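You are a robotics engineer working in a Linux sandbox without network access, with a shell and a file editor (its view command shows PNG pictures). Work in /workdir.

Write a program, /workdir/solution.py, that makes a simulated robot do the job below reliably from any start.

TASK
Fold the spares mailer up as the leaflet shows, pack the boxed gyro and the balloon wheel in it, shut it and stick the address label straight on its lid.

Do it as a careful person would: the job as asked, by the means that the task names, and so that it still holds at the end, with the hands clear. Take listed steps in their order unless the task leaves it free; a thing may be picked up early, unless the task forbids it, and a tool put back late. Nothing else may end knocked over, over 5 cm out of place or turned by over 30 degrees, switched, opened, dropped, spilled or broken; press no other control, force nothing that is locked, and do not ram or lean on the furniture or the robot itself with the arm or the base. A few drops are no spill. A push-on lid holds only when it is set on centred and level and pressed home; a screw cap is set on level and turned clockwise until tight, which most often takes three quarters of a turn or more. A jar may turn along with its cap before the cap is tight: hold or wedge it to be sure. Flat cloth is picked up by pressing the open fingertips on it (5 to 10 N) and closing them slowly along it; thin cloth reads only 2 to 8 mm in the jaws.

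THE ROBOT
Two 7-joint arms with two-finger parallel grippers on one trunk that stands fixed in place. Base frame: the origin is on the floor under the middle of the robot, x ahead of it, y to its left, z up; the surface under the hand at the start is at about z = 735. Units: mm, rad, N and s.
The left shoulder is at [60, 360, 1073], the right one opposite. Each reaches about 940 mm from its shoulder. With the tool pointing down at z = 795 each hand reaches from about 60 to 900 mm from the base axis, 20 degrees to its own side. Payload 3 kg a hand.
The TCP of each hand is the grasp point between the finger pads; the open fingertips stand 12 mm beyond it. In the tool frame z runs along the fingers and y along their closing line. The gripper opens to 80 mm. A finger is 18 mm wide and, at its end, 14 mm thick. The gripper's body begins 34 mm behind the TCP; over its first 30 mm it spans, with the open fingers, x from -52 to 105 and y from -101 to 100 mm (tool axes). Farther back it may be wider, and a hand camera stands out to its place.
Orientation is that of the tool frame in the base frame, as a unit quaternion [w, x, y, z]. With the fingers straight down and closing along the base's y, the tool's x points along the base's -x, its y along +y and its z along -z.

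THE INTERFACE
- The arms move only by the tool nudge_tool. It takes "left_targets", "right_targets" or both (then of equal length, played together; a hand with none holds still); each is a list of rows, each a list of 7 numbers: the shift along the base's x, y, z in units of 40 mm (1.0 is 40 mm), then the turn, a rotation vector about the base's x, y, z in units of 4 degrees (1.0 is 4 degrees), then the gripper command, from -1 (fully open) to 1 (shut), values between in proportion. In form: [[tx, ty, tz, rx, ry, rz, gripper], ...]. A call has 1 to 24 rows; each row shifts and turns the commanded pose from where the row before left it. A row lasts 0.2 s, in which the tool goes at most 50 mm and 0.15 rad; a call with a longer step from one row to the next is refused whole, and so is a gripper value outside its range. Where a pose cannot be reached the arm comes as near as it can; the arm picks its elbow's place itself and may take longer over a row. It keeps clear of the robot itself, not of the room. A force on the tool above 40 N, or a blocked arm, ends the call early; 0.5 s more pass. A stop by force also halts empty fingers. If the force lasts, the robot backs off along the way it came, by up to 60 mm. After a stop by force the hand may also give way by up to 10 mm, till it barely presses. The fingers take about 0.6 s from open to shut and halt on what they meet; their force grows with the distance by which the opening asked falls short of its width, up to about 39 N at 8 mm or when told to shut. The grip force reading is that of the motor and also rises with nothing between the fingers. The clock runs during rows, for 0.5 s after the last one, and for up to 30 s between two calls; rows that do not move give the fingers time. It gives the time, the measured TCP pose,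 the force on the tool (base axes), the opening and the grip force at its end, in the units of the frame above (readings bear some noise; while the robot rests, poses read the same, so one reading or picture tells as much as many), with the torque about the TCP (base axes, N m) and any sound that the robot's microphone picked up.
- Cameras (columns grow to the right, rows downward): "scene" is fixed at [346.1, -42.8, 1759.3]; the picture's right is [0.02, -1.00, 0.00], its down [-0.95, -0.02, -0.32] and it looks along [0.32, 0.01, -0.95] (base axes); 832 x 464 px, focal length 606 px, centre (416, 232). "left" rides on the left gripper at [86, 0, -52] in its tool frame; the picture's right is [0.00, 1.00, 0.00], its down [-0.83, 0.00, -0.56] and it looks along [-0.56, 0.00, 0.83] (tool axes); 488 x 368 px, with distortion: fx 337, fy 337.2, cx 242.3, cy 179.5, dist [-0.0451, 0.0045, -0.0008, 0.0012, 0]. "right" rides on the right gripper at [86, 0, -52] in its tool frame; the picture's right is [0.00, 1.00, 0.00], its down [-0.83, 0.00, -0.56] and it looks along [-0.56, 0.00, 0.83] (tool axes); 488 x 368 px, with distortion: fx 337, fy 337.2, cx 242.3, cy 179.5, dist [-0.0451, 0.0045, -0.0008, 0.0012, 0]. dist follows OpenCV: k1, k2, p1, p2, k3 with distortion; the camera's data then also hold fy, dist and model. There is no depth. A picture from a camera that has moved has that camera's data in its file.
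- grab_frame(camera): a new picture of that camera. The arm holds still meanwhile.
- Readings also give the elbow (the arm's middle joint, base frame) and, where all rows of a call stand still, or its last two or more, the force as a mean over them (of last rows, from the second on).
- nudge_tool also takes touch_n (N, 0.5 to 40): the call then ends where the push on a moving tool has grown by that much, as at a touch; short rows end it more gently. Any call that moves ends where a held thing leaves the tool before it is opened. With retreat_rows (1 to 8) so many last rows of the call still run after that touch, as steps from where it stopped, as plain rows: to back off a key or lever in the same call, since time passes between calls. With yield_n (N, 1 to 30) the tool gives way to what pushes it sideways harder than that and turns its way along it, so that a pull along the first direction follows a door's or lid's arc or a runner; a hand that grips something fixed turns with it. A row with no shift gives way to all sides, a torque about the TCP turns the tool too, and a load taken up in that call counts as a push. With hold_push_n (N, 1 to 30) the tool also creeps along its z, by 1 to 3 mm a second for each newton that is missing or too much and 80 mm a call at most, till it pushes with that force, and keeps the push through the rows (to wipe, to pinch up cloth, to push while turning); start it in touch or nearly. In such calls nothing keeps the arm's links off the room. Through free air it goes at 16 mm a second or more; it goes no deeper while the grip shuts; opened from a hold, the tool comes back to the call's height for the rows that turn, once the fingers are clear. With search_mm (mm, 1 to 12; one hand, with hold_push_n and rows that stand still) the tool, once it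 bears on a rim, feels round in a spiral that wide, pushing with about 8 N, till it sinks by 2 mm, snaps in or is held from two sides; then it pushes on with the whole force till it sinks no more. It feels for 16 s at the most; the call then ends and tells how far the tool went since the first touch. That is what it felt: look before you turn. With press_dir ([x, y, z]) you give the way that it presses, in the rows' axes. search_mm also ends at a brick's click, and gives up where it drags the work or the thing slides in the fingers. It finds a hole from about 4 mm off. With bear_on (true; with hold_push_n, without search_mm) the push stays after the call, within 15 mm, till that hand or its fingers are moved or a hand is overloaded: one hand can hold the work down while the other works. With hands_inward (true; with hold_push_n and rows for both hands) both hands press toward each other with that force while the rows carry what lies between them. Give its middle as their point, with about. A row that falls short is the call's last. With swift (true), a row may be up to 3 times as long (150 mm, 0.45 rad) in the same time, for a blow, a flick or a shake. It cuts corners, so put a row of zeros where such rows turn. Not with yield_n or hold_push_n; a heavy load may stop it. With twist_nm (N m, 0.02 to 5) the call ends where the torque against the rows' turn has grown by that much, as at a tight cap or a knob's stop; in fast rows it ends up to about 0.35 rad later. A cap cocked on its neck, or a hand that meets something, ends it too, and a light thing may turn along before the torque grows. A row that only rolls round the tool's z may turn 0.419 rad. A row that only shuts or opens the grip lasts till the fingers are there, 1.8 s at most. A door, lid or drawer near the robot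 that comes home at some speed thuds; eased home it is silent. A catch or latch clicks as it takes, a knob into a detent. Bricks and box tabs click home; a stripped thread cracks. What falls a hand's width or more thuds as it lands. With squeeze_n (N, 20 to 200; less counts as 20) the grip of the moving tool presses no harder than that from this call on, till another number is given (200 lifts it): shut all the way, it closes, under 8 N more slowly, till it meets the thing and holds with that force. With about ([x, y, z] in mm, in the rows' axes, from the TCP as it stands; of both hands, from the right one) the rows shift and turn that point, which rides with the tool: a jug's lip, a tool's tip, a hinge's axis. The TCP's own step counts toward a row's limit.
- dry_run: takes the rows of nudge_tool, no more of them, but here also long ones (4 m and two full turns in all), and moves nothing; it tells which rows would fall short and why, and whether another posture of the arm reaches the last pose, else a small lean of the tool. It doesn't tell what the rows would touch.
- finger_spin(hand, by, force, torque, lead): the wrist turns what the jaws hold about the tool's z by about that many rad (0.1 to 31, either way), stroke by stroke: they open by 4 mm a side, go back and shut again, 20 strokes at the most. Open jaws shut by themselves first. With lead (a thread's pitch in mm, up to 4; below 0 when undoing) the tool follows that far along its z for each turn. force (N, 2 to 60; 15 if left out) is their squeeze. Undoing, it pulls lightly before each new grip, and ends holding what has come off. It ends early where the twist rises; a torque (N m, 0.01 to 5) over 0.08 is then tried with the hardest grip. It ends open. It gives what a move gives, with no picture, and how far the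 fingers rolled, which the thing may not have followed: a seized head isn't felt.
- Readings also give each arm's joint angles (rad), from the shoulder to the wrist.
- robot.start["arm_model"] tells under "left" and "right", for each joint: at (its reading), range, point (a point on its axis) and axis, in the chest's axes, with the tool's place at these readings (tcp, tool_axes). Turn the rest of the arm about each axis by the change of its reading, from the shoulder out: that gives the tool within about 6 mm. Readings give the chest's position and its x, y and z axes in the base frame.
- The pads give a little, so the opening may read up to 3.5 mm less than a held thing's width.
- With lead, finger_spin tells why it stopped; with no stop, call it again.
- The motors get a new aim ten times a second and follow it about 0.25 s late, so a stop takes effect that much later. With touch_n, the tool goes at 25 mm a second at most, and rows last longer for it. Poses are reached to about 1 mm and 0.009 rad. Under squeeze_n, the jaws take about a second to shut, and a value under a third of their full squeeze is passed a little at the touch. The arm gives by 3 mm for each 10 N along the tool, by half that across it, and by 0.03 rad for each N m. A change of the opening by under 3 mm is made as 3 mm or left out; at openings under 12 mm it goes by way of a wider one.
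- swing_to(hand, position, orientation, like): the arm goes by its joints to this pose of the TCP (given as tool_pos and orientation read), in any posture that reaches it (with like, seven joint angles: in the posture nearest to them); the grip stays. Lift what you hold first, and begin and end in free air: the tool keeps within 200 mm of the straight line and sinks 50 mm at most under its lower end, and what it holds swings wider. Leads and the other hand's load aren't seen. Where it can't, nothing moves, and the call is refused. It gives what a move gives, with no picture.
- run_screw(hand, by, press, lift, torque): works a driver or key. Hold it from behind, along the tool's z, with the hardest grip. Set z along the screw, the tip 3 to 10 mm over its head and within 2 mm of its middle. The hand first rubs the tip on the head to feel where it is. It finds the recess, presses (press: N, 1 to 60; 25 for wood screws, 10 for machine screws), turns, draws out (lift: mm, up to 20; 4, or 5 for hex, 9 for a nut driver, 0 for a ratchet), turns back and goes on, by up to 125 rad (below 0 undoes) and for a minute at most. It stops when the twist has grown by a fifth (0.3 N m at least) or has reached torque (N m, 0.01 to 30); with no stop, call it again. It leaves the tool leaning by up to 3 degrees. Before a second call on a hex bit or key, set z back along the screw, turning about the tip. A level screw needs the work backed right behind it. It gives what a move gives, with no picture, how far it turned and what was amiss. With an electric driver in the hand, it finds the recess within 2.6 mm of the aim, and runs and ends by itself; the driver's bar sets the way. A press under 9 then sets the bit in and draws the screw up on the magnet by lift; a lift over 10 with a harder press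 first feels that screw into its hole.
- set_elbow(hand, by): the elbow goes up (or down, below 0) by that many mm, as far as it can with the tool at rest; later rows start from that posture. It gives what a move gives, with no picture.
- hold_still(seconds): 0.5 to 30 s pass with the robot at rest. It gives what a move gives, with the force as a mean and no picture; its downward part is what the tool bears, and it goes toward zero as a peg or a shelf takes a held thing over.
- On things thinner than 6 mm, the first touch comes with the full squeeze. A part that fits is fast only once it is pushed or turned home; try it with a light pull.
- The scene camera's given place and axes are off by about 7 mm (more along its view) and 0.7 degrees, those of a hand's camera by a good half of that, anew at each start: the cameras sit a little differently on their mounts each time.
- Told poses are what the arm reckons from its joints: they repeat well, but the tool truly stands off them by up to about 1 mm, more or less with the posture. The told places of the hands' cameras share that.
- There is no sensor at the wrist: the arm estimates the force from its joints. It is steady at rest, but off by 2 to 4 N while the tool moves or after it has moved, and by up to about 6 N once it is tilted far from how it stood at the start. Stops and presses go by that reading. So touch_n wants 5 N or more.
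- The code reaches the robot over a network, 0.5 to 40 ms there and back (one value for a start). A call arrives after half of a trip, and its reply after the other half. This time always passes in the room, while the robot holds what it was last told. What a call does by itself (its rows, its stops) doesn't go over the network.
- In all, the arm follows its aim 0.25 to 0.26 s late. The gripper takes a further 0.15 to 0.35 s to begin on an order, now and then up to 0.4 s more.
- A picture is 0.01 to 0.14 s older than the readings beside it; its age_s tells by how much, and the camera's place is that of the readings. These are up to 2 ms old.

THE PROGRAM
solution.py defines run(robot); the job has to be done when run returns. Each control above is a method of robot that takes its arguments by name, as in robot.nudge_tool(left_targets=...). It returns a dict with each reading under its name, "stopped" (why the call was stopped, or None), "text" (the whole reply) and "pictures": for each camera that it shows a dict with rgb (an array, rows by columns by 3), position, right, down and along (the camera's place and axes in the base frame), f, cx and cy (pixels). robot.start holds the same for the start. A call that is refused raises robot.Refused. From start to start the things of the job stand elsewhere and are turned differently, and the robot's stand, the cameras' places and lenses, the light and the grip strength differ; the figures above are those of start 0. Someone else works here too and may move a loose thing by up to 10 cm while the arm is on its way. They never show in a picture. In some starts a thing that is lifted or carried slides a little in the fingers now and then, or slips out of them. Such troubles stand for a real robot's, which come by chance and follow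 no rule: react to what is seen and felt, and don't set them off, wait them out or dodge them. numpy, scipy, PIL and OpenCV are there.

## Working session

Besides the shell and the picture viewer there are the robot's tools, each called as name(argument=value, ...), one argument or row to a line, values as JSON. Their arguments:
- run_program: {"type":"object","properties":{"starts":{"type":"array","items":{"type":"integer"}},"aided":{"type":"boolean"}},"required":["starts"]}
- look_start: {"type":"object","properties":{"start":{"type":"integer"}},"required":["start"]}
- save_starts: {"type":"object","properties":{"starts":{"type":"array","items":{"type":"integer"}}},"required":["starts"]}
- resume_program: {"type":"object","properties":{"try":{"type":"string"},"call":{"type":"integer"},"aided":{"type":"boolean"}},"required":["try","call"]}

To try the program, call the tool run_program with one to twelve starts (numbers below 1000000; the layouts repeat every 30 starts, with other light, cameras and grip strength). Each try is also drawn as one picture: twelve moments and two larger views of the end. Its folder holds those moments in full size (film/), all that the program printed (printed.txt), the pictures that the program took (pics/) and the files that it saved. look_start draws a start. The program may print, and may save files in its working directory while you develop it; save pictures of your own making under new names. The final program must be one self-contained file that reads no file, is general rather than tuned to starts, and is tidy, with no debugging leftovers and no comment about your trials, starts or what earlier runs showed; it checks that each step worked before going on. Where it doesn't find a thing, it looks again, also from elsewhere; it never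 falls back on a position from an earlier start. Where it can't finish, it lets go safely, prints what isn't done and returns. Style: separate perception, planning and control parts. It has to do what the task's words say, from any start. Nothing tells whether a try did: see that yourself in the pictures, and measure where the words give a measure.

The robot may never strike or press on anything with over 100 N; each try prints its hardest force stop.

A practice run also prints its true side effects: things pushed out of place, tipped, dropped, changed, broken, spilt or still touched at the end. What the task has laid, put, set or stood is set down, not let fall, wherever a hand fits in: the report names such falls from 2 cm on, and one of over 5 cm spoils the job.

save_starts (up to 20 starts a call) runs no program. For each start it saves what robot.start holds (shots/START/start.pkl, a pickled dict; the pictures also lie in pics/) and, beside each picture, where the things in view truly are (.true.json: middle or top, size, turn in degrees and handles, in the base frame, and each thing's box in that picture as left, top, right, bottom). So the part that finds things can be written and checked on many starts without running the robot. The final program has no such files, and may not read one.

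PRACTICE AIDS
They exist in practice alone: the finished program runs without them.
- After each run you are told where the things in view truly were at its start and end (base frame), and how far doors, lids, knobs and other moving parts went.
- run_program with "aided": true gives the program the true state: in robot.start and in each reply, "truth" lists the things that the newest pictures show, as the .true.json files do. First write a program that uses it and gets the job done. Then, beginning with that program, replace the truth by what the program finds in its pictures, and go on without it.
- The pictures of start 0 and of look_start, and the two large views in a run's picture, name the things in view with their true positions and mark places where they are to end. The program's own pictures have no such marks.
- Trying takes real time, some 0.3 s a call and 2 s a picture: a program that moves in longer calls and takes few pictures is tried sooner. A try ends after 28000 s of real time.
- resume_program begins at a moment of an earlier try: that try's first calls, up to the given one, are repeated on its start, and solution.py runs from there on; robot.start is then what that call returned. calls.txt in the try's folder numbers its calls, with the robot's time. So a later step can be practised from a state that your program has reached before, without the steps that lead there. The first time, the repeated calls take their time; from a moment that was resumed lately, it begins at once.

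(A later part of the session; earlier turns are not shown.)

```bash
cd /workdir && cat src/e_plan.py
```

```text
# ------------------------------------------------------------------ planning

DOWN = np.diag([-1.0, 1.0, -1.0])
OPEN, SHUT = 80.0, 0.0
PALM = 34.0
ELBOW_LOW, ELBOW_OUT, ELBOW_MIDWAY, ELBOW_UP, ELBOW_IN = 80, 60, 38, 18, -5


class Plan:
    """Poses of one hand in a frame, mirrored so that v counts toward the hand's own side."""

    def __init__(self, frame, hand):
        self.frame, self.hand, self.side = frame, hand, SIDE[hand]

    def at(self, u, v, z, opening, spin=0, back=0, out=0, point=(0, 0, 12)):
        """The pose that puts a point of the tool at u, v, z.

        From pointing down with its camera toward the robot, the hand spins its camera to its own
        side, then leans away from the robot (back) and to its own side (out).
        """
        side = self.side
        axes = self.frame.axes @ rot_x(-side * out) @ rot_y(back) @ rot_z(-side * spin) @ DOWN
        offset = axes @ (point[0], side * point[1], point[2])
        return Pose(self.frame.point((u, side * v, z)) - offset, axes, opening)

    def shifted(self, pose, u, v, z):
        return pose._replace(position=pose.position + self.frame.axes @ (u, self.side * v, z))


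class LookPlan(Plan):
    """Places for a hand's camera."""

    def overviews(self):
        return [self.at(-10, 190, 380, OPEN, back=15), self.at(90, 150, 380, OPEN, back=15),
                self.at(10, 200, 330, OPEN, back=10, out=-20), self.at(-50, 170, 300, OPEN, back=20)]

    def calibration(self):
        return [self.at(70, 190, 260, OPEN, 90, out=-15), self.corner(),
                self.at(-10, 140, 260, OPEN, back=15)]

    def side_views(self):
        return [self.at(60, 320, 280, OPEN, back=10), self.at(130, 330, 330, OPEN, back=10, out=-15),
                self.at(-30, 230, 330, OPEN, back=5), self.at(60, 280, 300, OPEN, 90)]

    def aloft(self):
        return self.at(0, 230, 270, OPEN, 40)

    def corner(self):
        return self.at(-20, 190, 170, OPEN, 40)

    def beside(self):
        return self.at(10, 210, 190, OPEN, 90)

    def above(self):
        return self.at(-20, 0, 170, OPEN, back=8)

    def behind(self):
        return self.at(90, 70, 200, OPEN, 150)


class PushPlan(Plan):
    """Sliding the flat blank with shut fingertips against its edges."""

    def _tip(self, edge, gap, z):
        return self.at(edge * (66 + gap), 185, z, SHUT, spin=-90)

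    def edge_toward(self, goal):
        """1 if this side has to be pushed on its rear edge to reach the goal, -1 for its front edge."""
        return 1 if goal.local(self.frame.point((0, self.side * 185, 0)))[0] > -3 else -1

    def hover(self, goal):
        return Leg(self._tip(self.edge_toward(goal), 8, 120), self._tip(self.edge_toward(goal), 8, 50))

    def lengthwise(self, goal):
        edge, end = self.edge_toward(goal), PushPlan(goal, self.hand)
        return [Leg(self._tip(edge, 8, 4), step=15), Leg(self._tip(edge, 8, -1.5), step=GENTLE),
                Leg(end._tip(edge, 0, -1.5), step=5), Leg(end._tip(edge, 5, 0), end._tip(edge, 5, 120))]

    def inward(self, distance, station):
        """Push on the side wall's end or, if the hand would come near the feeder there, on the front ear."""
        near = max(station.local(self.frame.point((u, self.side * v, 0)))[0] for u, v in ((0, 345), (27, 260)))
        u, touch = (-25, 237) if near < 74 else (-80, 162)

        def tip(v, z):
            return self.at(u, touch + v, z, SHUT)
        return [Leg(tip(9, 120), tip(9, 4)), Leg(tip(9, -1.5), step=GENTLE),
                Leg(tip(-distance, -1.5), step=5), Leg(tip(5 - distance, 0), tip(5 - distance, 120))]


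class BackWallPlan(Plan):
    """Creasing the back wall: one hand works from the front and one from the rear."""

    def _pin(self, z):
        return self.at(101, 60, z, SHUT, 180, 25, 10, (7, -10, 12))

    def to_pin(self):
        return Leg(self.at(90, 150, 120, SHUT, 60), self._pin(60), self._pin(6))

    def pin(self):
        return Leg(self._pin(-6), step=GENTLE)

    def unpin(self):
        return Leg(self.at(110, 70, 40, SHUT, 180, 15, 10), self.at(150, 120, 200, SHUT, 180),
                   self.at(205, 160, 205, OPEN, 165))

    def to_front_edge(self):
        return Leg(self.at(-105, 90, 120, SHUT, 15), self.at(-140, 75, 30, SHUT, 15, -8, -12),
                   self.at(-140, 75, -15, SHUT, 15, -14, -12))

    def _under_base(self, angle):
        v, out = np.interp(angle, (45, 90), (75, 84)), np.interp(angle, (20, 60, 100), (-12, 14, 26))
        radius, u, along = (170.5, 56.5, -10) if angle < 66 else (148, 55, 12)
        return self.at(u - radius * cos(angle), v, radius * sin(angle), SHUT, 15, -24, out, (-9, 9, along))

    def lift_base(self):
        return [Leg(self.shifted(self._under_base(0), -10, 0, -7), *map(self._under_base, (0, 2, 4, 7, 10, 14, 20)),
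                    step=8),
                Leg(*map(self._under_base, range(30, 81, 10))), Leg(*map(self._under_base, (90, 103)))]

    def lower_base(self):
        return Leg(*map(self._under_base, (90, 80, 70, 60, 50, 45)))

    def _over_base(self, u, z):
        return self.at(u, 40, z, SHUT, back=-5)

    def around_base(self):
        return Leg(self.at(-100, 75, 90, SHUT, 10, -15, 10), self._over_base(-115, 175),
                   self._over_base(-40, 175))

    def tip_base_down(self):
        """Laying the base flat again raises the back wall and the lid."""
        arc = [self._over_base(56.5 - 150 * cos(a), 150 * sin(a) + 4) for a in (60, 50, 40, 30, 20, 10, 3)]
        return [Leg(*arc, step=20), self.off_base()]

    def _on_base(self, z):
        return self.at(-48, 0, z, OPEN, back=-20, point=(7, 0, 12))

    def to_base(self):
        return Leg(self._on_base(40), self._on_base(6))

    def hold_base(self):
        return Leg(self._on_base(-6), step=GENTLE)

    def off_base(self):
        return Leg(self.at(-70, 20, 50, OPEN, back=-15), self.at(-70, 150, 170, OPEN, 40))

    def _behind(self, u, z, back, spin=180, v=99, out=10):
        return self.at(u, v, z, OPEN, spin, back, out, (-9, 46, 12))

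    def _on_wall(self, angle):
        return self._behind(56.5 + 46 * cos(angle) + 1.5 * sin(angle), 46 * sin(angle) - 1.5 * cos(angle),
                            25, 180, np.interp(angle, (100, 125), (99, 78)),
                            np.interp(angle, (105, 135), (10, 2)))

    def around_lid(self):
        return Leg(self.at(205, 200, 240, OPEN, 160))

    def to_rear(self):
        return Leg(self._behind(228, 170, 0, 160, 105), self._behind(228, 40, 0, 160, 105))

    def overfold(self):
        return [Leg(self._behind(195, 35, 5, 170), self._behind(150, 35, 18), self._behind(100, 42, 25),
                    self._on_wall(80), self._on_wall(90), step=22),
                Leg(*map(self._on_wall, (100, 110, 120, 135)), step=6),
                Leg(*map(self._on_wall, (145, 150, 155, 160)), step=2.5)]

    def overfold_to(self, angle):
        return Leg(self._on_wall(angle), step=GENTLE)

    def release(self):
        return [Leg(*map(self._on_wall, (135, 125, 110, 95)), step=12),
                Leg(self._behind(110, 50, 20), self._behind(160, 80, 10), step=20),
                Leg(self.at(185, 170, 260, OPEN, 180), self.at(70, 220, 240, OPEN, 90))]


class FrontWallPlan(Plan):
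    """Raising the front wall, and holding the box by it."""

    GRIP_AT = {"left": 80, "right": 68}

    def _on_base(self, z):
        return self.at(-10, 85, z, OPEN, -12)

    def to_base(self):
        return Leg(self.at(-10, 150, 220, OPEN, -12), self._on_base(100), self._on_base(5))

    def hold_base(self):
        return Leg(self._on_base(-6), step=GENTLE)

    def off_base(self):
        return Leg(self.at(-10, 120, 90, OPEN, -12), self.at(-30, 170, 130, OPEN, 40))

    def _at_edge(self, angle):
        return self.at(-56.5 - 57.5 * cos(angle), self.GRIP_AT[self.hand], 57.5 * sin(angle), 44, 90, -24,
                       np.interp(angle, (45, 70), (-8, 0)), (0, -22, 0))

    def to_edge(self):
        return Leg(self.at(-100, 80, 120, 44, 90), self.at(-110, self.GRIP_AT[self.hand], 45, 44, 90, -12, -8),
                   self.shifted(self._at_edge(0), -8, 0, 20))

    def astride(self, opening, z=30.0):
        return self.at(-56.5 + 0.03 * z, self.GRIP_AT[self.hand], z, opening, 90, 2)

    def raise_wall(self):
        return [Leg(self.shifted(self._at_edge(0), -6, 0, 0), step=15),
                Leg(*map(self._at_edge, (0, 5, 10, 20, 30, 45, 60, 70)), step=8),
                Leg(self.astride(44), step=8), Leg(self.astride(16))]

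    def take(self):
        return [Leg(self.at(-60, 140, 110, 40, 90), self.astride(40, 80), self.astride(40)),
                Leg(self.astride(SHUT))]

    def slide(self):
        return [Leg(self.astride(SHUT, 30.5), step=10), Leg(self.astride(SHUT, 28), step=GENTLE)]

    def let_go(self):
        return [Leg(self.astride(40, 28)), Leg(self.astride(40, 90), self.at(-50, 190, 130, OPEN, 90))]


class SideWallPlan(Plan):
    """Folding in the two ears of one side, then rolling its wall over them into the slots."""

    EAR_OVERFOLD = 158

    def _hook(self, u, v, opening=OPEN, raised=0):
        return self.at(u, v, np.interp(u, (30, 97), (22, 30)), opening, 90,
                       np.interp(u, (50, 97), (0, -11)), 30, (0, opening / 2, 12 + raised))

    def _back_ear(self, angle, z=None):
        z = np.interp(angle, (100, 125, 150), (35, 22, 12)) if z is None else z
        along = np.interp(angle, (70, 95), (0, 12))
        return self.at(58 - 42 * sin(angle) + 1.5 * cos(angle), 95 + 42 * cos(angle) + 1.5 * sin(angle),
                       z + 0.85 * (12 - along), OPEN, 0, np.interp(angle, (20, 90), (-30, -22)), 0,
                       (np.interp(angle, (80, 100), (9, -9)), -53, along))

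    def _front_ear(self, angle):
        return self.at(-56.5 + 35 * sin(angle) - 1.5 * cos(angle), 95 + 35 * cos(angle) + 1.5 * sin(angle),
                       25, OPEN, 0, np.interp(angle, (70, 110), (-8, 4)), 0,
                       (np.interp(angle, (80, 100), (-9, 9)), -53, 12))

    def hook_back_ear(self):
        """Creasing the back wall has bent its ears backward; a finger pulls one forward again."""
        hooked = self._hook(55, 137, 50)
        return [Leg(self._hook(97, 150, raised=70), self._hook(97, 138), step=30),
                Leg(self._hook(55, 137), hooked, hooked, hooked, self._hook(20, 134, 50), step=15),
                Leg(self._hook(35, 137, 50), self._hook(40, 150, 50, 45), self.at(10, 215, 70, OPEN, 10, 5),
                    step=30)]

    def back_ear(self):
        """The legs that fold the back ear far over, and those that leave it."""
        start = self._back_ear(8)
        fold = [Leg(self.shifted(start, -25, 40, 25), self.shifted(start, 0, 25, 0), start, step=30),
                Leg(*map(self._back_ear, (25, 40, 55, 70, 80, 90, 100)), step=20),
                Leg(*map(self._back_ear, np.linspace(100, self.EAR_OVERFOLD, 6)[1:]), step=8)]
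        arc = [self._back_ear(angle, 12) for angle in (140, 125, 110, 95)]
        return fold, [Leg(*arc, self.shifted(arc[-1], -5, 25, 0), step=12),
                      Leg(self.shifted(self._back_ear(70), -10, 40, 10))]

    def front_ear(self):
        start = self._front_ear(0)
        fold = [Leg(self.shifted(start, 40, 35, 55)),
                Leg(self.shifted(start, 20, 35, 0), self.shifted(start, -8, 35, 0),
                    self.shifted(start, -8, 0, 0), step=30),
                Leg(*map(self._front_ear, np.linspace(0, self.EAR_OVERFOLD, 13)), step=20)]
        arc = [self._front_ear(angle) for angle in (140, 125, 110, 95, 80, 70)]
        return fold, [Leg(*arc, self.shifted(arc[-1], 10, 30, 10), step=20)]

    def away_from(self, pose):
        return Leg(self.shifted(pose, -10, 5, 60), self.shifted(pose, -20, 70, 90), step=15)

    def right_back_wall(self):
        """Dragging the top of the back ear forward stands the back wall fully upright."""
        def tip(u, z):
            return self.at(u, 93, z, SHUT, back=-15, point=(9, 0, 12))
        return [Leg(tip(34, 80), tip(39, 64)), Leg(tip(38, 56.5), tip(26, 51.5), tip(22, 51.5), step=2),
                Leg(tip(21, 62), step=4), Leg(tip(0, 85))]

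    def _finger(self, v, z, out, opening=SHUT, face=13):
        """The inner finger's tip at v, z: its outer face, or with face=0 its pad."""
        return self.at(0, v, z, opening, out=out, point=(0, -opening / 2 - face, 12))

    def raise_wall(self):
        curl = [(216.5, 3, 0), (215, 10, 8), (212.5, 19, 16), (207, 29, 22), (200, 36, 25), (178, 38, 25),
                (170, 52, 25)]
        return [Leg(self._finger(227, 60, 0), self._finger(227, 4, 0)),
                Leg(self._finger(227, -2, 0), self._finger(217, -2, 0), step=GENTLE),
                Leg(*(self._finger(*place) for place in curl), step=5),
                Leg(self._finger(158, 70, 25), self._finger(140, 86, 25), self._finger(120, 97, 25), step=10),
                Leg(self._finger(120, 97, 25, OPEN), self._finger(97, 103, 25, OPEN), step=8)]

    def over_sprung_wall(self):
        return [Leg(self._finger(97, 140, 25, OPEN), self._finger(97, 103, 25, OPEN), step=25)]

    def _astride(self, z, opening, v=94.5):
        return self.at(0, v, z, opening)

    def roll_wall(self):
        arc = [self._finger(95 + 46 * cos(a), 61 + 46 * sin(a), 25, np.interp(a, (130, 165), (OPEN, 60)))
               for a in (105, 120, 135, 150, 165)]
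        return [Leg(*arc, self._finger(50, 59, 25, 55, 0), step=10),
                Leg(self._finger(53, 38, 20, 49.5, 0), self._finger(68, 24, 8, 32, 0), step=5),
                Leg(self._astride(24, 22, 90), step=2),
                Leg(self._astride(24, SHUT, 93), self._astride(24, SHUT))]

    def palm_at(self, pose):
        """The palm's v and z."""
        _, v, z = self.frame.local(pose.position + pose.axes @ (0, 0, -PALM))
        return self.side * v, z

    def close_on_tabs(self, v):
        """With the palm on the wall's top, the jaws draw the tabs over their slots without clamping the wall."""
        def palm(z, opening):
            return self.at(0, v, z, opening, point=(0, 0, -PALM))
        return [Leg(palm(70, 26), palm(70, 26), palm(66, 26), step=4), Leg(palm(55, 26), step=GENTLE),
                Leg(palm(55, 10)), Leg(palm(50, 10), step=1), Leg(palm(50, 26))]

    def sweep_tabs(self, v):
        """With the palm on the wall's top, one finger sweeps the tabs over their slots."""
        def palm(z, out):
            return self.at(0, v, z, 36, out=out, point=(0, -13, -PALM))
        return [Leg(palm(68, 15), step=10), Leg(palm(54, 15), palm(54, -19), step=GENTLE, turn=1.5),
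                Leg(palm(54, -1), palm(49, -1), step=GENTLE, turn=3)]

    def leave_wall(self):
        return Leg(self._astride(25, 36), self._astride(90, 60))


class PackPlan(Plan):
    """Carrying a thing from the board into the box; the frame is the box's."""

    def __init__(self, frame, hand, shape, state):
        super().__init__(frame, hand)
        self.thing = Plan(Frame.on_board(state["x"], state["y"]), hand)
        self.spin = (110 - state["yaw"]) % 180 - 20 if shape is GYRO else 0

    def over_thing(self, z, opening=OPEN):
        return self.thing.at(0, 0, z, opening, self.spin)

    def hover(self):
        return Leg(self.over_thing(150), self.over_thing(60))

    def descend(self):
        return Leg(self.over_thing(25), self.over_thing(4), step=12)

    def carry(self, v):
        """Low over the board and wide of the lid's wing, then up and over the wall."""
        u_thing, v_thing, _ = self.frame.local(self.thing.frame.origin)
        wide = max(self.side * v_thing, 265)
        way = [self.over_thing(30, SHUT)]
        if u_thing > 10:
            way += [self.thing.shifted(way[0], 0, wide - self.side * v_thing, 0)]
        way += [self.at(-5, 265, 30, SHUT), self.at(-5, 215, 78, SHUT), self.at(2, v, 78, SHUT),
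                self.at(2, v, 35, SHUT)]
        return Leg(*way, step=30)

    def set_down(self, v):
        return Leg(self.at(2, v, 15.5, SHUT), step=4)


class LidPlan(Plan):
    """Creasing the wings and the tuck flap, and shutting the lid.

    rise is the lid's angle above its shut place.
    """

    UPRIGHT = 95
    TUCKED = 112

    def __init__(self, frame, hand):
        super().__init__(frame, hand)
        self.lid = Plan(frame.moved((HALF_BASE, 0, WALL), rot_y(self.UPRIGHT - 90)), hand)

    def _flap(self, rise, opening, above=0):
        return self.at(HALF_BASE - LID * cos(rise), 40, WALL + LID * sin(rise) + 22 + above, opening, 90)

    def over_flap(self, rise):
        return Leg(self.at(30, 170, 260, OPEN, 90), self._flap(rise, OPEN, 50))

    def pinch_flap(self, rise):
        return [Leg(self._flap(rise, OPEN), step=20), Leg(self._flap(rise, SHUT))]

    def stand_lid(self, rise):
        return Leg(*(self._flap(a, SHUT) for a in np.linspace(rise, self.UPRIGHT, 4)[1:]), step=8)

    def leave_flap(self):
        return [Leg(self._flap(self.UPRIGHT, 60)),
                Leg(self._flap(self.UPRIGHT, 60, 50), self.at(70, 170, 235, 66, 90, out=20))]

    def _wing(self, angle, beside=0, behind=0):
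        radius = np.interp(angle, (0, 45, 80, 100, 170), (35, 35, 44, 33, 30))
        ahead = radius * sin(angle) - 1.5 * cos(angle) - behind
        opening = 66 if angle <= 100 else 2 * ahead - 3
        return self.lid.at(-ahead, 87 + radius * cos(angle) + 1.5 * sin(angle) + beside,
                           np.interp(angle, (30, 110), (72, 56)), opening, 90, 0,
                           np.interp(angle, (20, 110), (48, 66)),
                           (-9, -opening / 2 - np.interp(angle, (80, 100), (14, 0)), 12))

    def beside_wing(self):
        return Leg(self.at(30, 230, 170, 66, 80, out=20), self._wing(0, 65, 22))

    def fold_wing(self):
        return [Leg(self._wing(0, 45, 22), self._wing(0, 0, 22), step=30),
                Leg(*map(self._wing, (0, 15, 30, 45, 60, 80, 100)), step=14),
                Leg(*map(self._wing, range(110, 161, 10)), step=8)]

    def pinch_wing(self, lower=0):
        return self.lid.at(-1.5, 57, 56 - lower, SHUT, 90, 0, 66, (-9, 0, 12))

    def leave_wing(self):
        return [Leg(*map(self._wing, (160, 145, 130, 115, 100)), self._wing(100, 25), step=8),
                Leg(self._wing(100, 70))]

    @staticmethod
    def _on_flap(rise, tuck, radius):
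        """The flap's crease, and a point on the flap's outer face, as u and z."""
        crease = np.array([HALF_BASE - LID * cos(rise), WALL + LID * sin(rise)])
        slope = rise - tuck
        return crease, crease + [1.5 * sin(slope) - radius * cos(slope), 1.5 * cos(slope) + radius * sin(slope)]

    def _tuck(self, tuck):
        u, z = self._on_flap(self.UPRIGHT, tuck, 35)[1]
        face = np.interp(self.UPRIGHT - tuck, (-10, 10), (0, 14))
        return self.at(u, 25, z, 70, 90, point=(0, -35 - face, 12))

    def _straddle(self, rise, tuck, radius, back, slack=0):
        """One fingertip on the flap and the other on the lid, which holds the crease between them."""
        crease, (u, z) = self._on_flap(rise, tuck, radius)
        normal = np.array([sin(rise), cos(rise)])
        opening = ((crease - (u, z)) @ normal + 1.5) / (normal @ (cos(back), -sin(back))) + slack
        return self.at(u, 25, z, opening, 90, back, point=(0, -opening / 2, 12))

    def to_flap(self):
        return Leg(self.at(75, 150, 240, 70, 90, out=15), self.shifted(self._tuck(0), 15, 40, 45))

    def fold_flap(self):
        return [Leg(self.shifted(self._tuck(0), 15, 0, 0)),
                Leg(*map(self._tuck, (0, 20, 40, 60, 75, 90, 105, self.TUCKED)), step=12),
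                Leg(*(self._straddle(self.UPRIGHT, self.TUCKED, 35, 0, slack)
                      for slack in (30, 22, 14, 6, 2)), step=6)]

    def _on_side_wall(self, depth):
        return self.at(0, 99.5 - 0.27 * depth, 59.5 - depth, 70, 90, out=38, point=(-2, 0, 12))

    def hold_side_wall(self):
        return [Leg(self.at(0, 170, 130, 70, 90, out=38), self._on_side_wall(-35), self._on_side_wall(-8),
                    step=25), Leg(self._on_side_wall(9), step=GENTLE)]

    def leave_side_wall(self):
        return Leg(self._on_side_wall(-40), step=10)

    def guide_flap_in(self):
        stages = [(85, 110, 35, -2), (65, 110, 35, -10), (47, 112, 35, -18), (40, 114, 35, -20),
                  (34, 116, 34, -21), (29, 116, 33, -22), (25, 116, 30, -22), (21, 114, 27, -22)]
        return [Leg(self._straddle(*stage), step=8) for stage in stages]

    def _on_lid(self, rise, back=-5, opening=76):
        return self.at(HALF_BASE - 76 * cos(rise) + 1.5 * sin(rise), 25,
                       WALL + 76 * sin(rise) + 1.5 * cos(rise), opening, 90, back, point=(0, opening / 2, 12))

    def push_lid_home(self):
        return [Leg(self._on_lid(21, -15, 70), step=6), Leg(*map(self._on_lid, (15, 10, 5)), step=3),
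                Leg(*map(self._on_lid, (0, -3)), step=GENTLE)]

    def leave_lid(self):
        return Leg(self._on_lid(10), self._on_lid(30), step=8)


class LabelPlan(Plan):
    """Peeling the label off its feeder (in the label's frame) and laying it on the lid (in the box's)."""

    PLACE = 20
    LID_TOP = 60
    FREE_LENGTH = 78
    LAID = 58

    def _pinch(self, u, v, z, opening):
        return self.at(u, v, z, opening, 90, -45)

    def before_feeder(self):
        return self._pinch(-85, 0, 130, 40)

    def reach(self):
        return [Leg(self._pinch(-65, 0, LABEL_Z + 4, 40)),
                Leg(self._pinch(-45, 0, LABEL_Z + 5, 40), self._pinch(-27, 0, LABEL_Z + 7, 40), step=8)]

    def peel(self):
        arc = [self._pinch(s - 21 - (s + 10) * cos(52), 0, LABEL_Z + (s + 10) * sin(52), SHUT)
               for s in (0, 15, 30, 45, 60, 72)]
        return [Leg(*arc, step=4), Leg(self._pinch(-20, 0, 170, SHUT), step=10)]

    def over_lid(self):
        return Leg(self._pinch(-10, self.PLACE, 150, SHUT), step=20)

    def _laying(self, laid, opening=SHUT):
        free = self.FREE_LENGTH - laid
        return self._pinch(45 - laid - free * cos(47), self.PLACE, self.LID_TOP + free * sin(47), opening)

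    def lay(self):
        return [Leg(self._pinch(-4, self.PLACE, self.LID_TOP + 70, SHUT), step=20),
                Leg(self._pinch(-4, self.PLACE, self.LID_TOP + 59, SHUT), step=3),
                Leg(*map(self._laying, (10, 20, 30, 40, 50, self.LAID)), step=3)]

    def release(self):
        end = self._laying(self.LAID, 12)
        return [Leg(self.shifted(end, 4, 0, 4)),
                Leg(self.shifted(end, -3, 0, 3), self.shifted(end, -22, 0, 3), step=2),
                Leg(self.shifted(end, -40, 0, 8), step=3), Leg(self.shifted(end, -60, 0, 70), step=13)]

    def _on_label(self, depth):
        spot = Plan(self.frame.moved((21, 12 - self.PLACE, self.LID_TOP), rot_z(-45)), self.hand)
        return spot.at(0, -0.3 * depth, -depth, SHUT, 90, out=45, point=(9, 0, 12))

    def hold_down(self):
        spot = self._on_label(0)
        return [Leg(self.shifted(spot, 50, 60, 90), self.shifted(spot, 15, 15, 25), self._on_label(-6), step=25),
                Leg(self._on_label(7), step=GENTLE)]

    def lift_off(self):
        spot = self._on_label(0)
        return Leg(self.shifted(spot, 15, 15, 25), self.shifted(spot, 30, 150, 100), step=25)

    def dab(self, u):
        """Both fingertips press one stretch of the label on, near its two long edges."""
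        def tips(height):
            return self.at(u, -self.side * self.PLACE, self.LID_TOP + height, 30)
        return [Leg(tips(15), tips(3), step=15), Leg(tips(-5), step=GENTLE), Leg(tips(15), step=10)]
```

```bash
cd /workdir && cat src/f_job.py; cat build.py; cat dev/hooks.py
```

```text
# ----------------------------------------------------------------------- job

WORK_AREA = ((430, 900), (-650, 650))
STATION_FROM_BOARD = -118
SIDE_PANELS = ("front ear", "back ear", "outer", "top", "inner")
LOCKED_TOP = 60.0
HOLDING_FORCE = 16
TRIES = 3


class Job:
    """The steps of the job, each with the look or the feel that shows it has worked.

    The right arm works with its elbow out, which keeps its wrist bent and the arms apart. The left
    one has a shelf beside it and keeps its elbow up.
    """

    def __init__(self, robot):
        self.arms = Arms(robot)
        self.mounts = {camera: np.zeros(len(Fit.MOUNT_SPREAD)) for camera in HANDS}
        self.box = {}
        self.packed = {}
        self.station = None

    def steps(self):
        return [
            ("finding the things", self.survey),
            ("placing the blank", self.place_blank),
            ("raising the back wall", self.raise_back_wall),
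            ("creasing the back wall", self.crease_back_wall),
            ("raising the front wall", self.raise_front_wall),
            ("taking it in the left hand", self.hold_for_right_side),
            ("folding the right ears", lambda: self.fold_ears("right")),
            ("locking the right wall", lambda: self.lock_side_wall("right")),
            ("taking it in the right hand", self.hold_for_left_side),
            ("folding the left ears", lambda: self.fold_ears("left")),
            ("locking the left wall", lambda: self.lock_side_wall("left")),
            ("letting go of the tray", self.leave_tray),
            ("packing the gyro", lambda: self.pack(GYRO, 45)),
            ("packing the wheel", lambda: self.pack(WHEEL, 52)),
            ("creasing the wings", self.crease_wings),
            ("shutting the lid", self.shut_lid),
            ("peeling the label", self.peel_label),
            ("sticking the label on", self.stick_label),
        ]

    # looking

    def plan(self, kind, hand, *more):
        return kind(Frame.of(self.box), hand, *more)

    def look(self, *hands):
        self.arms.wait(0.5)
        return [View(hand, self.arms.shoot(hand), self.mounts) for hand in hands]

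    def look_from(self, poses):
        self.arms.move_both({hand: Leg(pose) for hand, pose in poses.items()})
        return self.look(*poses)

    def look_around(self, hands, *places):
        """Views of the mailer from some of a LookPlan's places."""
        return [view for place in places
                for view in self.look_from({hand: place(self.plan(LookPlan, hand)) for hand in hands})]

    def track(self, views, loose=(), reach=12):
        """Bring the mailer's state up to date; loose gives the creases whose angles are in doubt."""
        fit = Fit(MAILER, self.box, {"x": 8, "y": 8, "yaw": 3, **dict(loose)}, views, reach)
        if fit.support() < 0.25:
            raise Trouble("the mailer is not where or how it should be")
        self.box = fit.state
        return fit

    def track_blank(self, views):
        self.box = search(MAILER, views, around(self.box, 130))[0]
        self.track(views)

    def swing_elbow(self, hand, swivel):
        aloft = self.plan(LookPlan, hand).aloft()
        self.arms.move(hand, Leg(aloft))
        self.arms.swing(hand, aloft, swivel)

    # the flat blank

    def survey(self):
        front = Frame.on_board(565, 0)
        views = []
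        for poses in zip(*(LookPlan(front, hand).overviews() for hand in HANDS)):
            views += self.look_from(dict(zip(HANDS, poses)))
            blank, score = search(MAILER, views, WORK_AREA)
            if score > 0.3:
                break
        else:
            raise Trouble("the mailer was not found")
        self.box = blank
        for poses in zip(*(self.plan(LookPlan, hand).calibration() for hand in HANDS)):
            views += self.look_from(dict(zip(HANDS, poses)))
        fit = Fit(MAILER, blank, {"x": 20, "y": 20, "yaw": 5}, views, 20, HANDS)
        board = find(BOARD, views, around(blank, 200))
        if fit.support() < 0.5 or board is None:
            raise Trouble("the mailer and its board could not be made out")
        self.box, self.station = fit.state, Frame.of(board).moved((STATION_FROM_BOARD, 0, 0))

    def place_blank(self):
        """Push the blank until its front wall overhangs the board, where a finger gets under it."""
        for _ in range(2 * TRIES):
            u, v, _ = self.station.local(Frame.of(self.box).origin)
            if abs(v) > 30:
                hand = "left" if v > 0 else "right"
                self.arms.move(hand, *self.plan(PushPlan, hand).inward(abs(v), self.station))
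            elif -10 < u < 6 and abs(self.box["yaw"] - self.station.state()["yaw"]) < 3:
                return
            else:
                self.push_lengthwise(self.station.moved((0, v, 0)))
            self.track_blank(self.look_around(HANDS, LookPlan.corner))
        raise Trouble("the blank would not slide into place")

    def push_lengthwise(self, goal):
        plans = {hand: self.plan(PushPlan, hand) for hand in HANDS}
        self.arms.move_both({hand: plans[hand].hover(goal) for hand in HANDS})
        self.arms.wait(0.5)
        if Fit(MAILER, self.box, {"x": 1, "y": 1}, self.look(*HANDS), 3).support() < 0.3:
            self.arms.move_both({hand: Leg(plans[hand].hover(goal).poses[0]) for hand in HANDS})
            return
        for legs in zip(*(plans[hand].lengthwise(goal) for hand in HANDS)):
            self.arms.move_both(dict(zip(HANDS, legs)))

    def raise_back_wall(self):
        arms = self.arms
        self.swing_elbow("right", ELBOW_MIDWAY)
        arms.turn_elbow("right", ELBOW_OUT)
        front, rear = self.plan(BackWallPlan, "right"), self.plan(BackWallPlan, "left")
        arms.move_both({"right": front.to_front_edge(), "left": rear.to_pin()})
        arms.move("left", rear.pin())
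        arms.move("right", *front.lift_base())
        arms.wait(5)
        arms.move("right", front.lower_base())
        arms.move_both({"right": front.around_base(), "left": rear.unpin()})
        arms.move("right", *front.tip_base_down())
        self.box["back"] = 48
        self.track(self.look(*HANDS), {"back": 8, "lid": 3}, 20)
        if self.box["back"] < 30:
            raise Trouble("the back wall did not come up")

    def crease_back_wall(self):
        """Card springs back, so the wall is folded far over to come to rest upright."""
        arms = self.arms
        for _ in range(TRIES):
            front, rear = self.plan(BackWallPlan, "right"), self.plan(BackWallPlan, "left")
            arms.turn_elbow("right", ELBOW_OUT)
            arms.move_both({"right": front.to_base(), "left": rear.to_rear()})
            arms.move("right", front.hold_base())
            arms.bear_down("right", 23)
            with suppress(Blocked):
                arms.move("left", *rear.overfold())
                for angle in (165, 170):
                    if arms.force("left") < 30:
                        arms.move("left", rear.overfold_to(angle))
                        arms.wait(1)
            arms.wait(9)
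            arms.move("left", *rear.release())
            arms.move("right", front.off_base())
            self.box.update({"back": 89, "lid": -23, "left back ear": -30, "right back ear": -30})
            self.track(self.look(*HANDS), {"back": 5, "lid": 10, "left back ear": 10, "right back ear": 10})
            if self.box["back"] > 81:
                return
            arms.move("left", rear.around_lid())
        raise Trouble("the back wall does not stay upright")

    # the tray

    def raise_front_wall(self):
        arms = self.arms
        holder, lifter = self.plan(FrontWallPlan, "left"), self.plan(FrontWallPlan, "right")
        arms.turn_elbow("right", ELBOW_OUT)
        arms.move_both({"right": lifter.to_edge(), "left": holder.to_base()})
        arms.move("left", holder.hold_base())
        arms.bear_down("left", 20)
        arms.move("right", *lifter.raise_wall())
        arms.move("left", holder.off_base())
        arms.grip("right", SHUT)
        self.check_wall_grip("right")
        self.box["front"] = 90
        self.slide_box("right", 0, 0)

    def check_wall_grip(self, hand):
        if not 0.5 < self.arms.width(hand) < 6:
            raise Trouble("the front wall is not between the fingers")

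    def slide_box(self, holder, u, v):
        """The hand that holds the front wall slides the box to u, v from the station and presses it down."""
        self.box.update(self.station.moved((u, v, 0)).state())
        self.arms.move(holder, *self.plan(FrontWallPlan, holder).slide())
        self.arms.bear_down(holder, HOLDING_FORCE)

    def hand_over(self, hand):
        self.arms.move(hand, *self.plan(FrontWallPlan, hand).take())
        self.check_wall_grip(hand)
        self.arms.move(OTHER[hand], *self.plan(FrontWallPlan, OTHER[hand]).let_go())

    def hold_for_right_side(self):
        self.hand_over("left")
        self.slide_box("left", 0, 0)

    def hold_for_left_side(self):
        """The left wrist stays bent without the elbow going far out if the box stands farther off."""
        self.arms.turn_elbow("right", ELBOW_OUT)
        self.hand_over("right")
        x, y, _ = self.station.origin
        self.slide_box("right", np.clip(np.interp(y, (-150, 0), (640, 680)) - x, 0, 150), -80)
        if self.arms.swivel("left") < 8:
            self.swing_elbow("left", ELBOW_UP)

    def fold_ears(self, hand):
        arms = self.arms
        self.track(self.look_around([hand], LookPlan.beside, LookPlan.corner), {"lid": 5, "back": 2})
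        ears = {f"{hand} back ear": SideWallPlan.back_ear, f"{hand} front ear": SideWallPlan.front_ear}
        standing_out = list(ears)
        for _ in range(TRIES):
            plan = self.plan(SideWallPlan, hand)
            arms.turn_elbow(hand, {"left": ELBOW_UP, "right": ELBOW_OUT}[hand])
            try:
                if f"{hand} back ear" in standing_out:
                    arms.move(hand, *plan.hook_back_ear())
                arms.turn_elbow(hand, {"left": ELBOW_MIDWAY, "right": ELBOW_OUT}[hand])
                for ear in standing_out:
                    fold, leave = ears[ear](plan)
                    arms.move(hand, *fold)
                    arms.wait(6)
                    arms.move(hand, *leave)
                arms.move(hand, *plan.right_back_wall())
            except Blocked:
                arms.move(hand, plan.away_from(arms.aim[hand]))
                arms.bear_down(OTHER[hand], HOLDING_FORCE)
            self.box.update({"back": 90, **dict.fromkeys(ears, 93)})
            views = self.look_around([hand], LookPlan.corner)
            self.track(views, reach=6)
            standing_out = [ear for ear in ears if flap_angle(self.box, ear, views) < 70]
            if not standing_out:
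                return
        raise Trouble(f"the {standing_out[0]} does not stay folded in")

    def lock_side_wall(self, hand):
        arms = self.arms
        arms.turn_elbow(hand, {"left": ELBOW_UP, "right": ELBOW_OUT}[hand])
        arms.move(hand, *self.plan(SideWallPlan, hand).raise_wall())
        for _ in range(TRIES):
            plan = self.plan(SideWallPlan, hand)
            with suppress(Blocked):
                arms.move(hand, *plan.roll_wall())
            sunk = 7 < arms.width(hand) < 14 and self.sink_tabs(hand, plan)
            arms.move(hand, plan.leave_wall())
            self.box.update({f"{hand} {panel}": 90 for panel in SIDE_PANELS})
            views = self.look_around([hand], LookPlan.corner)
            if sunk and stands_upright(self.box, f"{hand} outer", views):
                self.track(views, reach=6)
                return
            arms.move(hand, *plan.over_sprung_wall())
        raise Trouble(f"the {hand} wall does not lock")

    def sink_tabs(self, hand, plan):
        """Work the tabs of a pinched wall into their slots; its top then lies level with the other walls."""
        arms = self.arms
        v, _ = plan.palm_at(arms.reached(hand))
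        for legs in (plan.close_on_tabs(v), plan.sweep_tabs(v)):
            arms.bear_down(OTHER[hand], HOLDING_FORCE)
            with suppress(Blocked):
                arms.move(hand, *legs)
                if plan.palm_at(arms.reached(hand))[1] < LOCKED_TOP:
                    return True
        return False

    def leave_tray(self):
        self.swing_elbow("left", ELBOW_IN)
        self.slide_box("right", 0, 5)
        self.arms.move("right", *self.plan(FrontWallPlan, "right").let_go())
        self.track(self.look_around(HANDS, LookPlan.corner, LookPlan.beside), {"lid": 5})

    # the contents

    def locate(self, shape, hand, z=0.0):
        """Look for a thing on one side of the board, from one place after another."""
        views = []
        for pose in LookPlan(self.station, hand).side_views():
            views += self.look_from({hand: pose})
            state = find(shape, views, WORK_AREA, z)
            if state is not None:
                return state
        raise Trouble(f"the {shape.name} was not found")

    def hover_over(self, shape):
        """Bring the left hand over a thing, following it until it is seen to lie still there."""
        state = self.locate(shape, "left")
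        for _ in range(2 * TRIES):
            plan = self.plan(PackPlan, "left", shape, state)
            self.arms.move("left", plan.hover())
            self.arms.wait(0.5)
            seen = find(shape, self.look("left"), around(state, 40))
            if seen is None:
                self.arms.move("left", Leg(plan.over_thing(150)))
                state = self.locate(shape, "left")
            elif apart(seen, state) < 5:
                return self.plan(PackPlan, "left", shape, seen)
            else:
                state = seen
        raise Trouble(f"the {shape.name} does not stay in one place")

    def pack(self, shape, width):
        arms, hand = self.arms, "left"
        box = Frame.of(self.box)
        taken = [box.local(Frame.of(state).origin)[1] for state in self.packed.values()]
        v = 38 if taken and taken[0] < 0 else -36
        for _ in range(TRIES + 1):
            plan = self.hover_over(shape)
            arms.move(hand, plan.descend(), touch_n=15)
            arms.grip(hand, SHUT, squeeze_n=40)
            arms.wait(0.5)
            try:
                if abs(arms.width(hand) - width) > 6:
                    raise Slipped("it is not between the fingers")
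                arms.move(hand, plan.carry(v), carrying=True)
                arms.move(hand, plan.set_down(v), touch_n=12)
            except Slipped:
                pass
            arms.grip(hand, width + 9, squeeze_n=200)
            arms.lift(hand, CARD_Z + 120)
            seen = find(shape, self.look_around([hand], LookPlan.above), around(self.box, 75), CARD)
            if seen is not None and np.all(np.abs(box.local(Frame.of(seen).origin)[:2]) < (45, 80)):
                self.packed[shape.name] = seen
                return
        raise Trouble(f"the {shape.name} could not be put in")

    # the lid

    def crease_wings(self):
        arms = self.arms
        self.track(self.look_around(HANDS, LookPlan.beside), {"lid": 5})
        left, right = self.plan(LidPlan, "left"), self.plan(LidPlan, "right")
        rise = 180 - self.box["back"] - self.box["lid"]
        arms.turn_elbow("right", ELBOW_MIDWAY)
        arms.move_both({"left": left.beside_wing(), "right": right.over_flap(rise)})
        arms.move("right", *right.pinch_flap(rise), right.stand_lid(rise))
        arms.move("left", *left.fold_wing(), Leg(left.pinch_wing()))
        loosen, leave = right.leave_flap()
        arms.move("right", loosen)
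        arms.move("left", Leg(left.pinch_wing(lower=6), step=GENTLE))
        arms.move("right", leave, Leg(right.beside_wing().poses[-1]))
        arms.turn_elbow("right", ELBOW_UP)
        arms.move("right", *right.fold_wing(), Leg(right.pinch_wing()))
        arms.wait(5)
        arms.move("right", *right.leave_wing())
        self.look("right")
        arms.turn_elbow("right", ELBOW_LOW)
        arms.move("right", right.to_flap())
        arms.turn_elbow("right", ELBOW_OUT)
        arms.move("right", *right.fold_flap())
        arms.move("left", *left.leave_wing())
        self.look("left")
        self.box.update({"lid": -4, "tuck": 107, "left wing": 103, "right wing": 103})

    def shut_lid(self):
        arms = self.arms
        self.track(self.look_around(["left"], LookPlan.beside, LookPlan.corner), {"lid": 3})
        left, right = self.plan(LidPlan, "left"), self.plan(LidPlan, "right")
        arms.move("left", *left.hold_side_wall())
        arms.move("right", *right.guide_flap_in(), *right.push_lid_home())
        arms.wait(2)
        arms.move("right", right.leave_lid())
        arms.move("left", left.leave_side_wall())
        self.box.update({"lid": 91, "tuck": 88})
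        self.track(self.look_around(HANDS, LookPlan.beside, LookPlan.corner), {"lid": 5})
        if self.box["back"] + self.box["lid"] < 172:
            raise Trouble("the lid does not stay shut")

    # the label

    def peel_label(self):
        arms, hand = self.arms, "right"
        state = self.locate(LABEL, hand, LABEL_Z)
        feeder = Frame.on_board(state["x"], state["y"], state["yaw"])
        views = self.look_from({hand: LookPlan(feeder, hand).above()})
        views += self.look_from({hand: Plan(feeder, hand).at(-20, 20, 220, 40, 90)})
        state = find(LABEL, views, around(state, 30), LABEL_Z) or state
        plan = LabelPlan(Frame.on_board(state["x"], state["y"], state["yaw"]), hand)
        arms.move(hand, Leg(plan.at(-90, 60, 220, 40, 90, -10)))
        arms.swing(hand, plan.before_feeder(), 50)
        arms.move(hand, *plan.reach())
        self.look(hand)
        arms.grip(hand, SHUT)
        arms.move(hand, *plan.peel(), carrying=True)
        self.look(hand)

    def stick_label(self):
        arms = self.arms
        left, right = self.plan(LabelPlan, "left"), self.plan(LabelPlan, "right")
        arms.move("right", right.over_lid(), carrying=True)
        self.look_around(["left"], LookPlan.behind)
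        arms.move("right", *right.lay())
        self.look("left")
        arms.move("left", *left.hold_down())
        arms.move("right", *right.release())
        arms.move("left", left.lift_off())
        arms.move("right", Leg(right.at(-90, 220, 200, OPEN, 90, -30)))
        self.look_around(["left"], LookPlan.above)
        for u in (34, 11, -11, -34):
            arms.move("left", *left.dab(u))
        self.look_around(["left"], LookPlan.above, LookPlan.corner)

    def give_up(self):
        """Let go where the hands are and lift them clear."""
        for hand in HANDS:
            try:
                self.arms.grip(hand, min(self.arms.width(hand) + 20, OPEN), squeeze_n=200)
                self.arms.lift(hand, CARD_Z + 250)
            except Trouble as trouble:
                print(f"The {hand} hand could not be lifted clear: {trouble}.")


def run(robot):
    job = Job(robot)
    steps = job.steps()
    for index, (name, step) in enumerate(steps):
        try:
            step()
        except Trouble as trouble:
            print(f"Stopped while {name}: {trouble}.")
            print("Not done:", ", ".join(name for name, _ in steps[index:]))
            job.give_up()
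            return
    print("The mailer is packed, shut and labelled.")
# usage: build.py final | dev [stop step] | resume RUNDIR step [stop step]
import sys,glob,pickle,base64
a=sys.argv[1:]; s=''.join(open(f).read() for f in sorted(glob.glob('/workdir/src/*.py')))
if a[0]!='final':
    s+=open('/workdir/dev/hooks.py').read(); stop=None; res='None'
    if a[0]=='resume':
        d=glob.glob('/workdir/runs/'+a[1]+'/**/dev.pkl',recursive=True)[0]; S=pickle.load(open(d,'rb'))['states']; k=[n for n in S if a[2] in n][0]
        res='pickle.loads(base64.b64decode(%r))'%base64.b64encode(S[k]); print('resume',k,'call',pickle.loads(S[k])['n']); stop=a[3] if len(a)>3 else None
    elif len(a)>1: stop=a[1]
    s+='_STOP=%r\n_RESUME=%s\n'%(stop,res)
compile(s,'solution.py','exec'); open('/workdir/solution.py','w').write(s)


# ---- dev hooks (practice only)
import pickle,base64,sys,traceback,time
np.set_printoptions(precision=1,suppress=True,linewidth=200)
_SH={'front wall':'F','back wall':'B','lid':'lid','left front ear':'LFe','right front ear':'RFe','left back ear':'LBe','right back ear':'RBe','left outer wall':'Lo','left wall top':'Lt','left inner wall':'Li','right outer wall':'Ro','right wall top':'Rt','right inner wall':'Ri','left lid wing':'Lw','right lid wing':'Rw','tuck flap':'T'}
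_D=dict(n=0,T={},log=[],pics=[],fits=[],states={},ang={},calls=[])
def _log(*a): _D['log'].append(' '.join(str(x) for x in a))
def _where():
    f=sys._getframe(2); out=[]
    while f:
        if isinstance(f.f_locals.get('self'),Job) and f.f_code.co_name!='<lambda>' and f.f_code.co_name[0] not in '<_': out.append('%s:%d'%(f.f_code.co_name,f.f_lineno-f.f_code.co_firstlineno))
        f=f.f_back
    return out[-1] if out else '-'
def _truth(r):
    for t in r.get('truth',[]): _D['T'][t['name']]=t
    return {t['name']:t for t in r.get('truth',[])}
def _start(r): return r.start if 'arm_model' in r.start else {**_RESUME['start'],**r.start}
class _Robot:
    def __init__(s,r): s.r=r; s.L={h:Linkage(_start(r),h) for h in HANDS}; s.start=_start(r); s.Refused=r.Refused; _truth(r.start)
    def __getattr__(s,n):
        def f(**k):
            r=getattr(s.r,n)(**k); _D['n']+=1; T=_truth(r)
            if n=='grab_frame': r['pictures'][k['camera']]['n']=_D['n']; return r
            if 'clock' not in r: return r
            m=T.get('spares mailer'); ang={_SH.get(x[14:],x[14:]):t['now'] for x,t in sorted(T.items()) if 'now' in t}
            ch=' '.join('%s=%.0f'%(a,v) for a,v in ang.items() if abs(v-_D['ang'].get(a,0))>1.5)
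            for a,v in ang.items():
                if abs(v-_D['ang'].get(a,0))>1.5: _D['ang'][a]=v
            it=' '.join('%s%s'%(x[-5:],[int(c) for c in T[x]['centre']]+[int(T[x]['yaw']+90),T[x]['tilt']]) for x in ('boxed gyro','balloon wheel','address label') if x in T and _D.get(x)!=(T[x]['centre'],T[x]['yaw']) and not _D.update({x:(T[x]['centre'],T[x]['yaw'])}))
            hs=[h for h in HANDS if h+'_targets' in k or k.get('hand')==h]
            _log('%d t%.0f %s %s'%(_D['n'],r['clock'],_where(),''.join(h[0] for h in hs) or 'w'),('%d,%d,%d y%g t%g'%(*m['centre'],m['yaw']+90,m['tilt'])) if m else '-',ch,it,'|',
                 ' '.join('%s%s w%.0f'%(h[0],str(np.round(r[h+'_wrist_force']).astype(int).tolist()).replace(' ',''),r[h+'_gripper_width'])+(' s%.0f'%s.L[h].forward(r[h+'_joint angles'])[1] if h in hs else '')+(' q6=%.2f'%r[h+'_joint angles'][5] if r[h+'_joint angles'][5]<0.35 else '') for h in HANDS),r.get('sound') or '',('STOP '+r['stopped'][:110]) if r['stopped'] else '')
            _D['last']=r; _D['calls'].append(dict(n=_D['n'],name=n,args=k,where=_where(),stopped=r['stopped'],**{x:r[x] for x in r if x.startswith(('left_','right_'))}))
            return r
        return f
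_vi=View.__init__
def _vinit(s,name,shot,mounts): _vi(s,name,shot,mounts); s.n=shot.get('n',0)
View.__init__=_vinit
_fi=Fit.__init__
def _finit(s,shape,guess,spread,views,reach=12.0,cameras=()):
    _fi(s,shape,guess,spread,views,reach,cameras)
    t=_D['T'].get({'mailer':'spares mailer'}.get(getattr(shape,'name',''),getattr(shape,'name','')))
    err=np.array([s.state['x']-t['centre'][0],s.state['y']-t['centre'][1],(s.state['yaw']-t['yaw'])%180-90]) if t and 'x' in s.state else None
    _log('   FIT',getattr(shape,'name',''),[v.n for v in views],'err',err,'sup %.2f n%d'%(s.support(),len(s.names)),' '.join('%s=%.1f(%.1f)'%(k,s.state[k],s.error[k]) for k in spread))
    _D['fits'].append(dict(n=_D['n'],shape=getattr(shape,'name',''),guess=dict(guess),spread=dict(spread),views=[(v.n,v.name) for v in views],reach=reach,state=dict(s.state),mounts={k:v.copy() for k,v in views[0].mounts.items()},truth=dict(_D['T'])))
Fit.__init__=_finit
_find=find
def find(shape,views,area,z=0.0):
    st,sc=search(shape,views,area,z); r=_find(shape,views,area,z); t=_D['T'].get(shape.name)
    _log('   FIND',shape.name,[v.n for v in views],'score %.2f'%sc,'none' if r is None else '')
    if r is None and z==CARD and t and all(lo<c<hi for (lo,hi),c in zip(area,t['centre'])):
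        _log('   MISSED IN BOX'); return dict(x=t['centre'][0],y=t['centre'][1],yaw=t['yaw']+90,z=z)
    return r
_fa=flap_angle
def flap_angle(state,flap,views):
    r=_fa(state,flap,views); _log('   FLAP',flap,r); return r
_steps=Job.steps
def _devsteps(job):
    out=[]; names=[n for n,_ in _steps(job)]
    first=names.index(_RESUME['step']) if _RESUME else 0
    if _RESUME:
        job.__dict__.update({k:(Frame(*v) if k=='station' and v else v) for k,v in _RESUME['job'].items()}); job.arms.aim={h:Pose(*p) for h,p in _RESUME['aim'].items()}
        _D['n']=_RESUME['n']; job.arms.reading=dict(job.arms.reading)
    for name,step in _steps(job)[first:]:
        def go(name=name,step=step):
            if name==_STOP: raise Trouble('dev stop')
            _log('==',name,'after call',_D['n'])
            _D['states'][name]=pickle.dumps(dict(step=name,n=_D['n'],start={k:job.arms.robot.start[k] for k in ('arm_model','chest position','chest axes')},aim={h:tuple(p) for h,p in job.arms.aim.items()},job={k:((v.origin,v.axes) if k=='station' and v else v) for k,v in job.__dict__.items() if k!='arms'}))
            step()
        out.append((name,go))
    return out
Job.steps=_devsteps
_run=run
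def run(robot):
    try: _run(_Robot(robot))
    except Exception: _log(traceback.format_exc()); print(traceback.format_exc()[-400:])
    r=_D.get('last')
    if r: _log('END',_D['ang'],[(r[h+'_elbow'],r[h+'_joint angles']) for h in HANDS])
    open('log.txt','w').write('\n'.join(_D['log'])+'\n'); pickle.dump(dict(fits=_D['fits'],states=_D['states'],calls=_D['calls']),open('dev.pkl','wb'))
```

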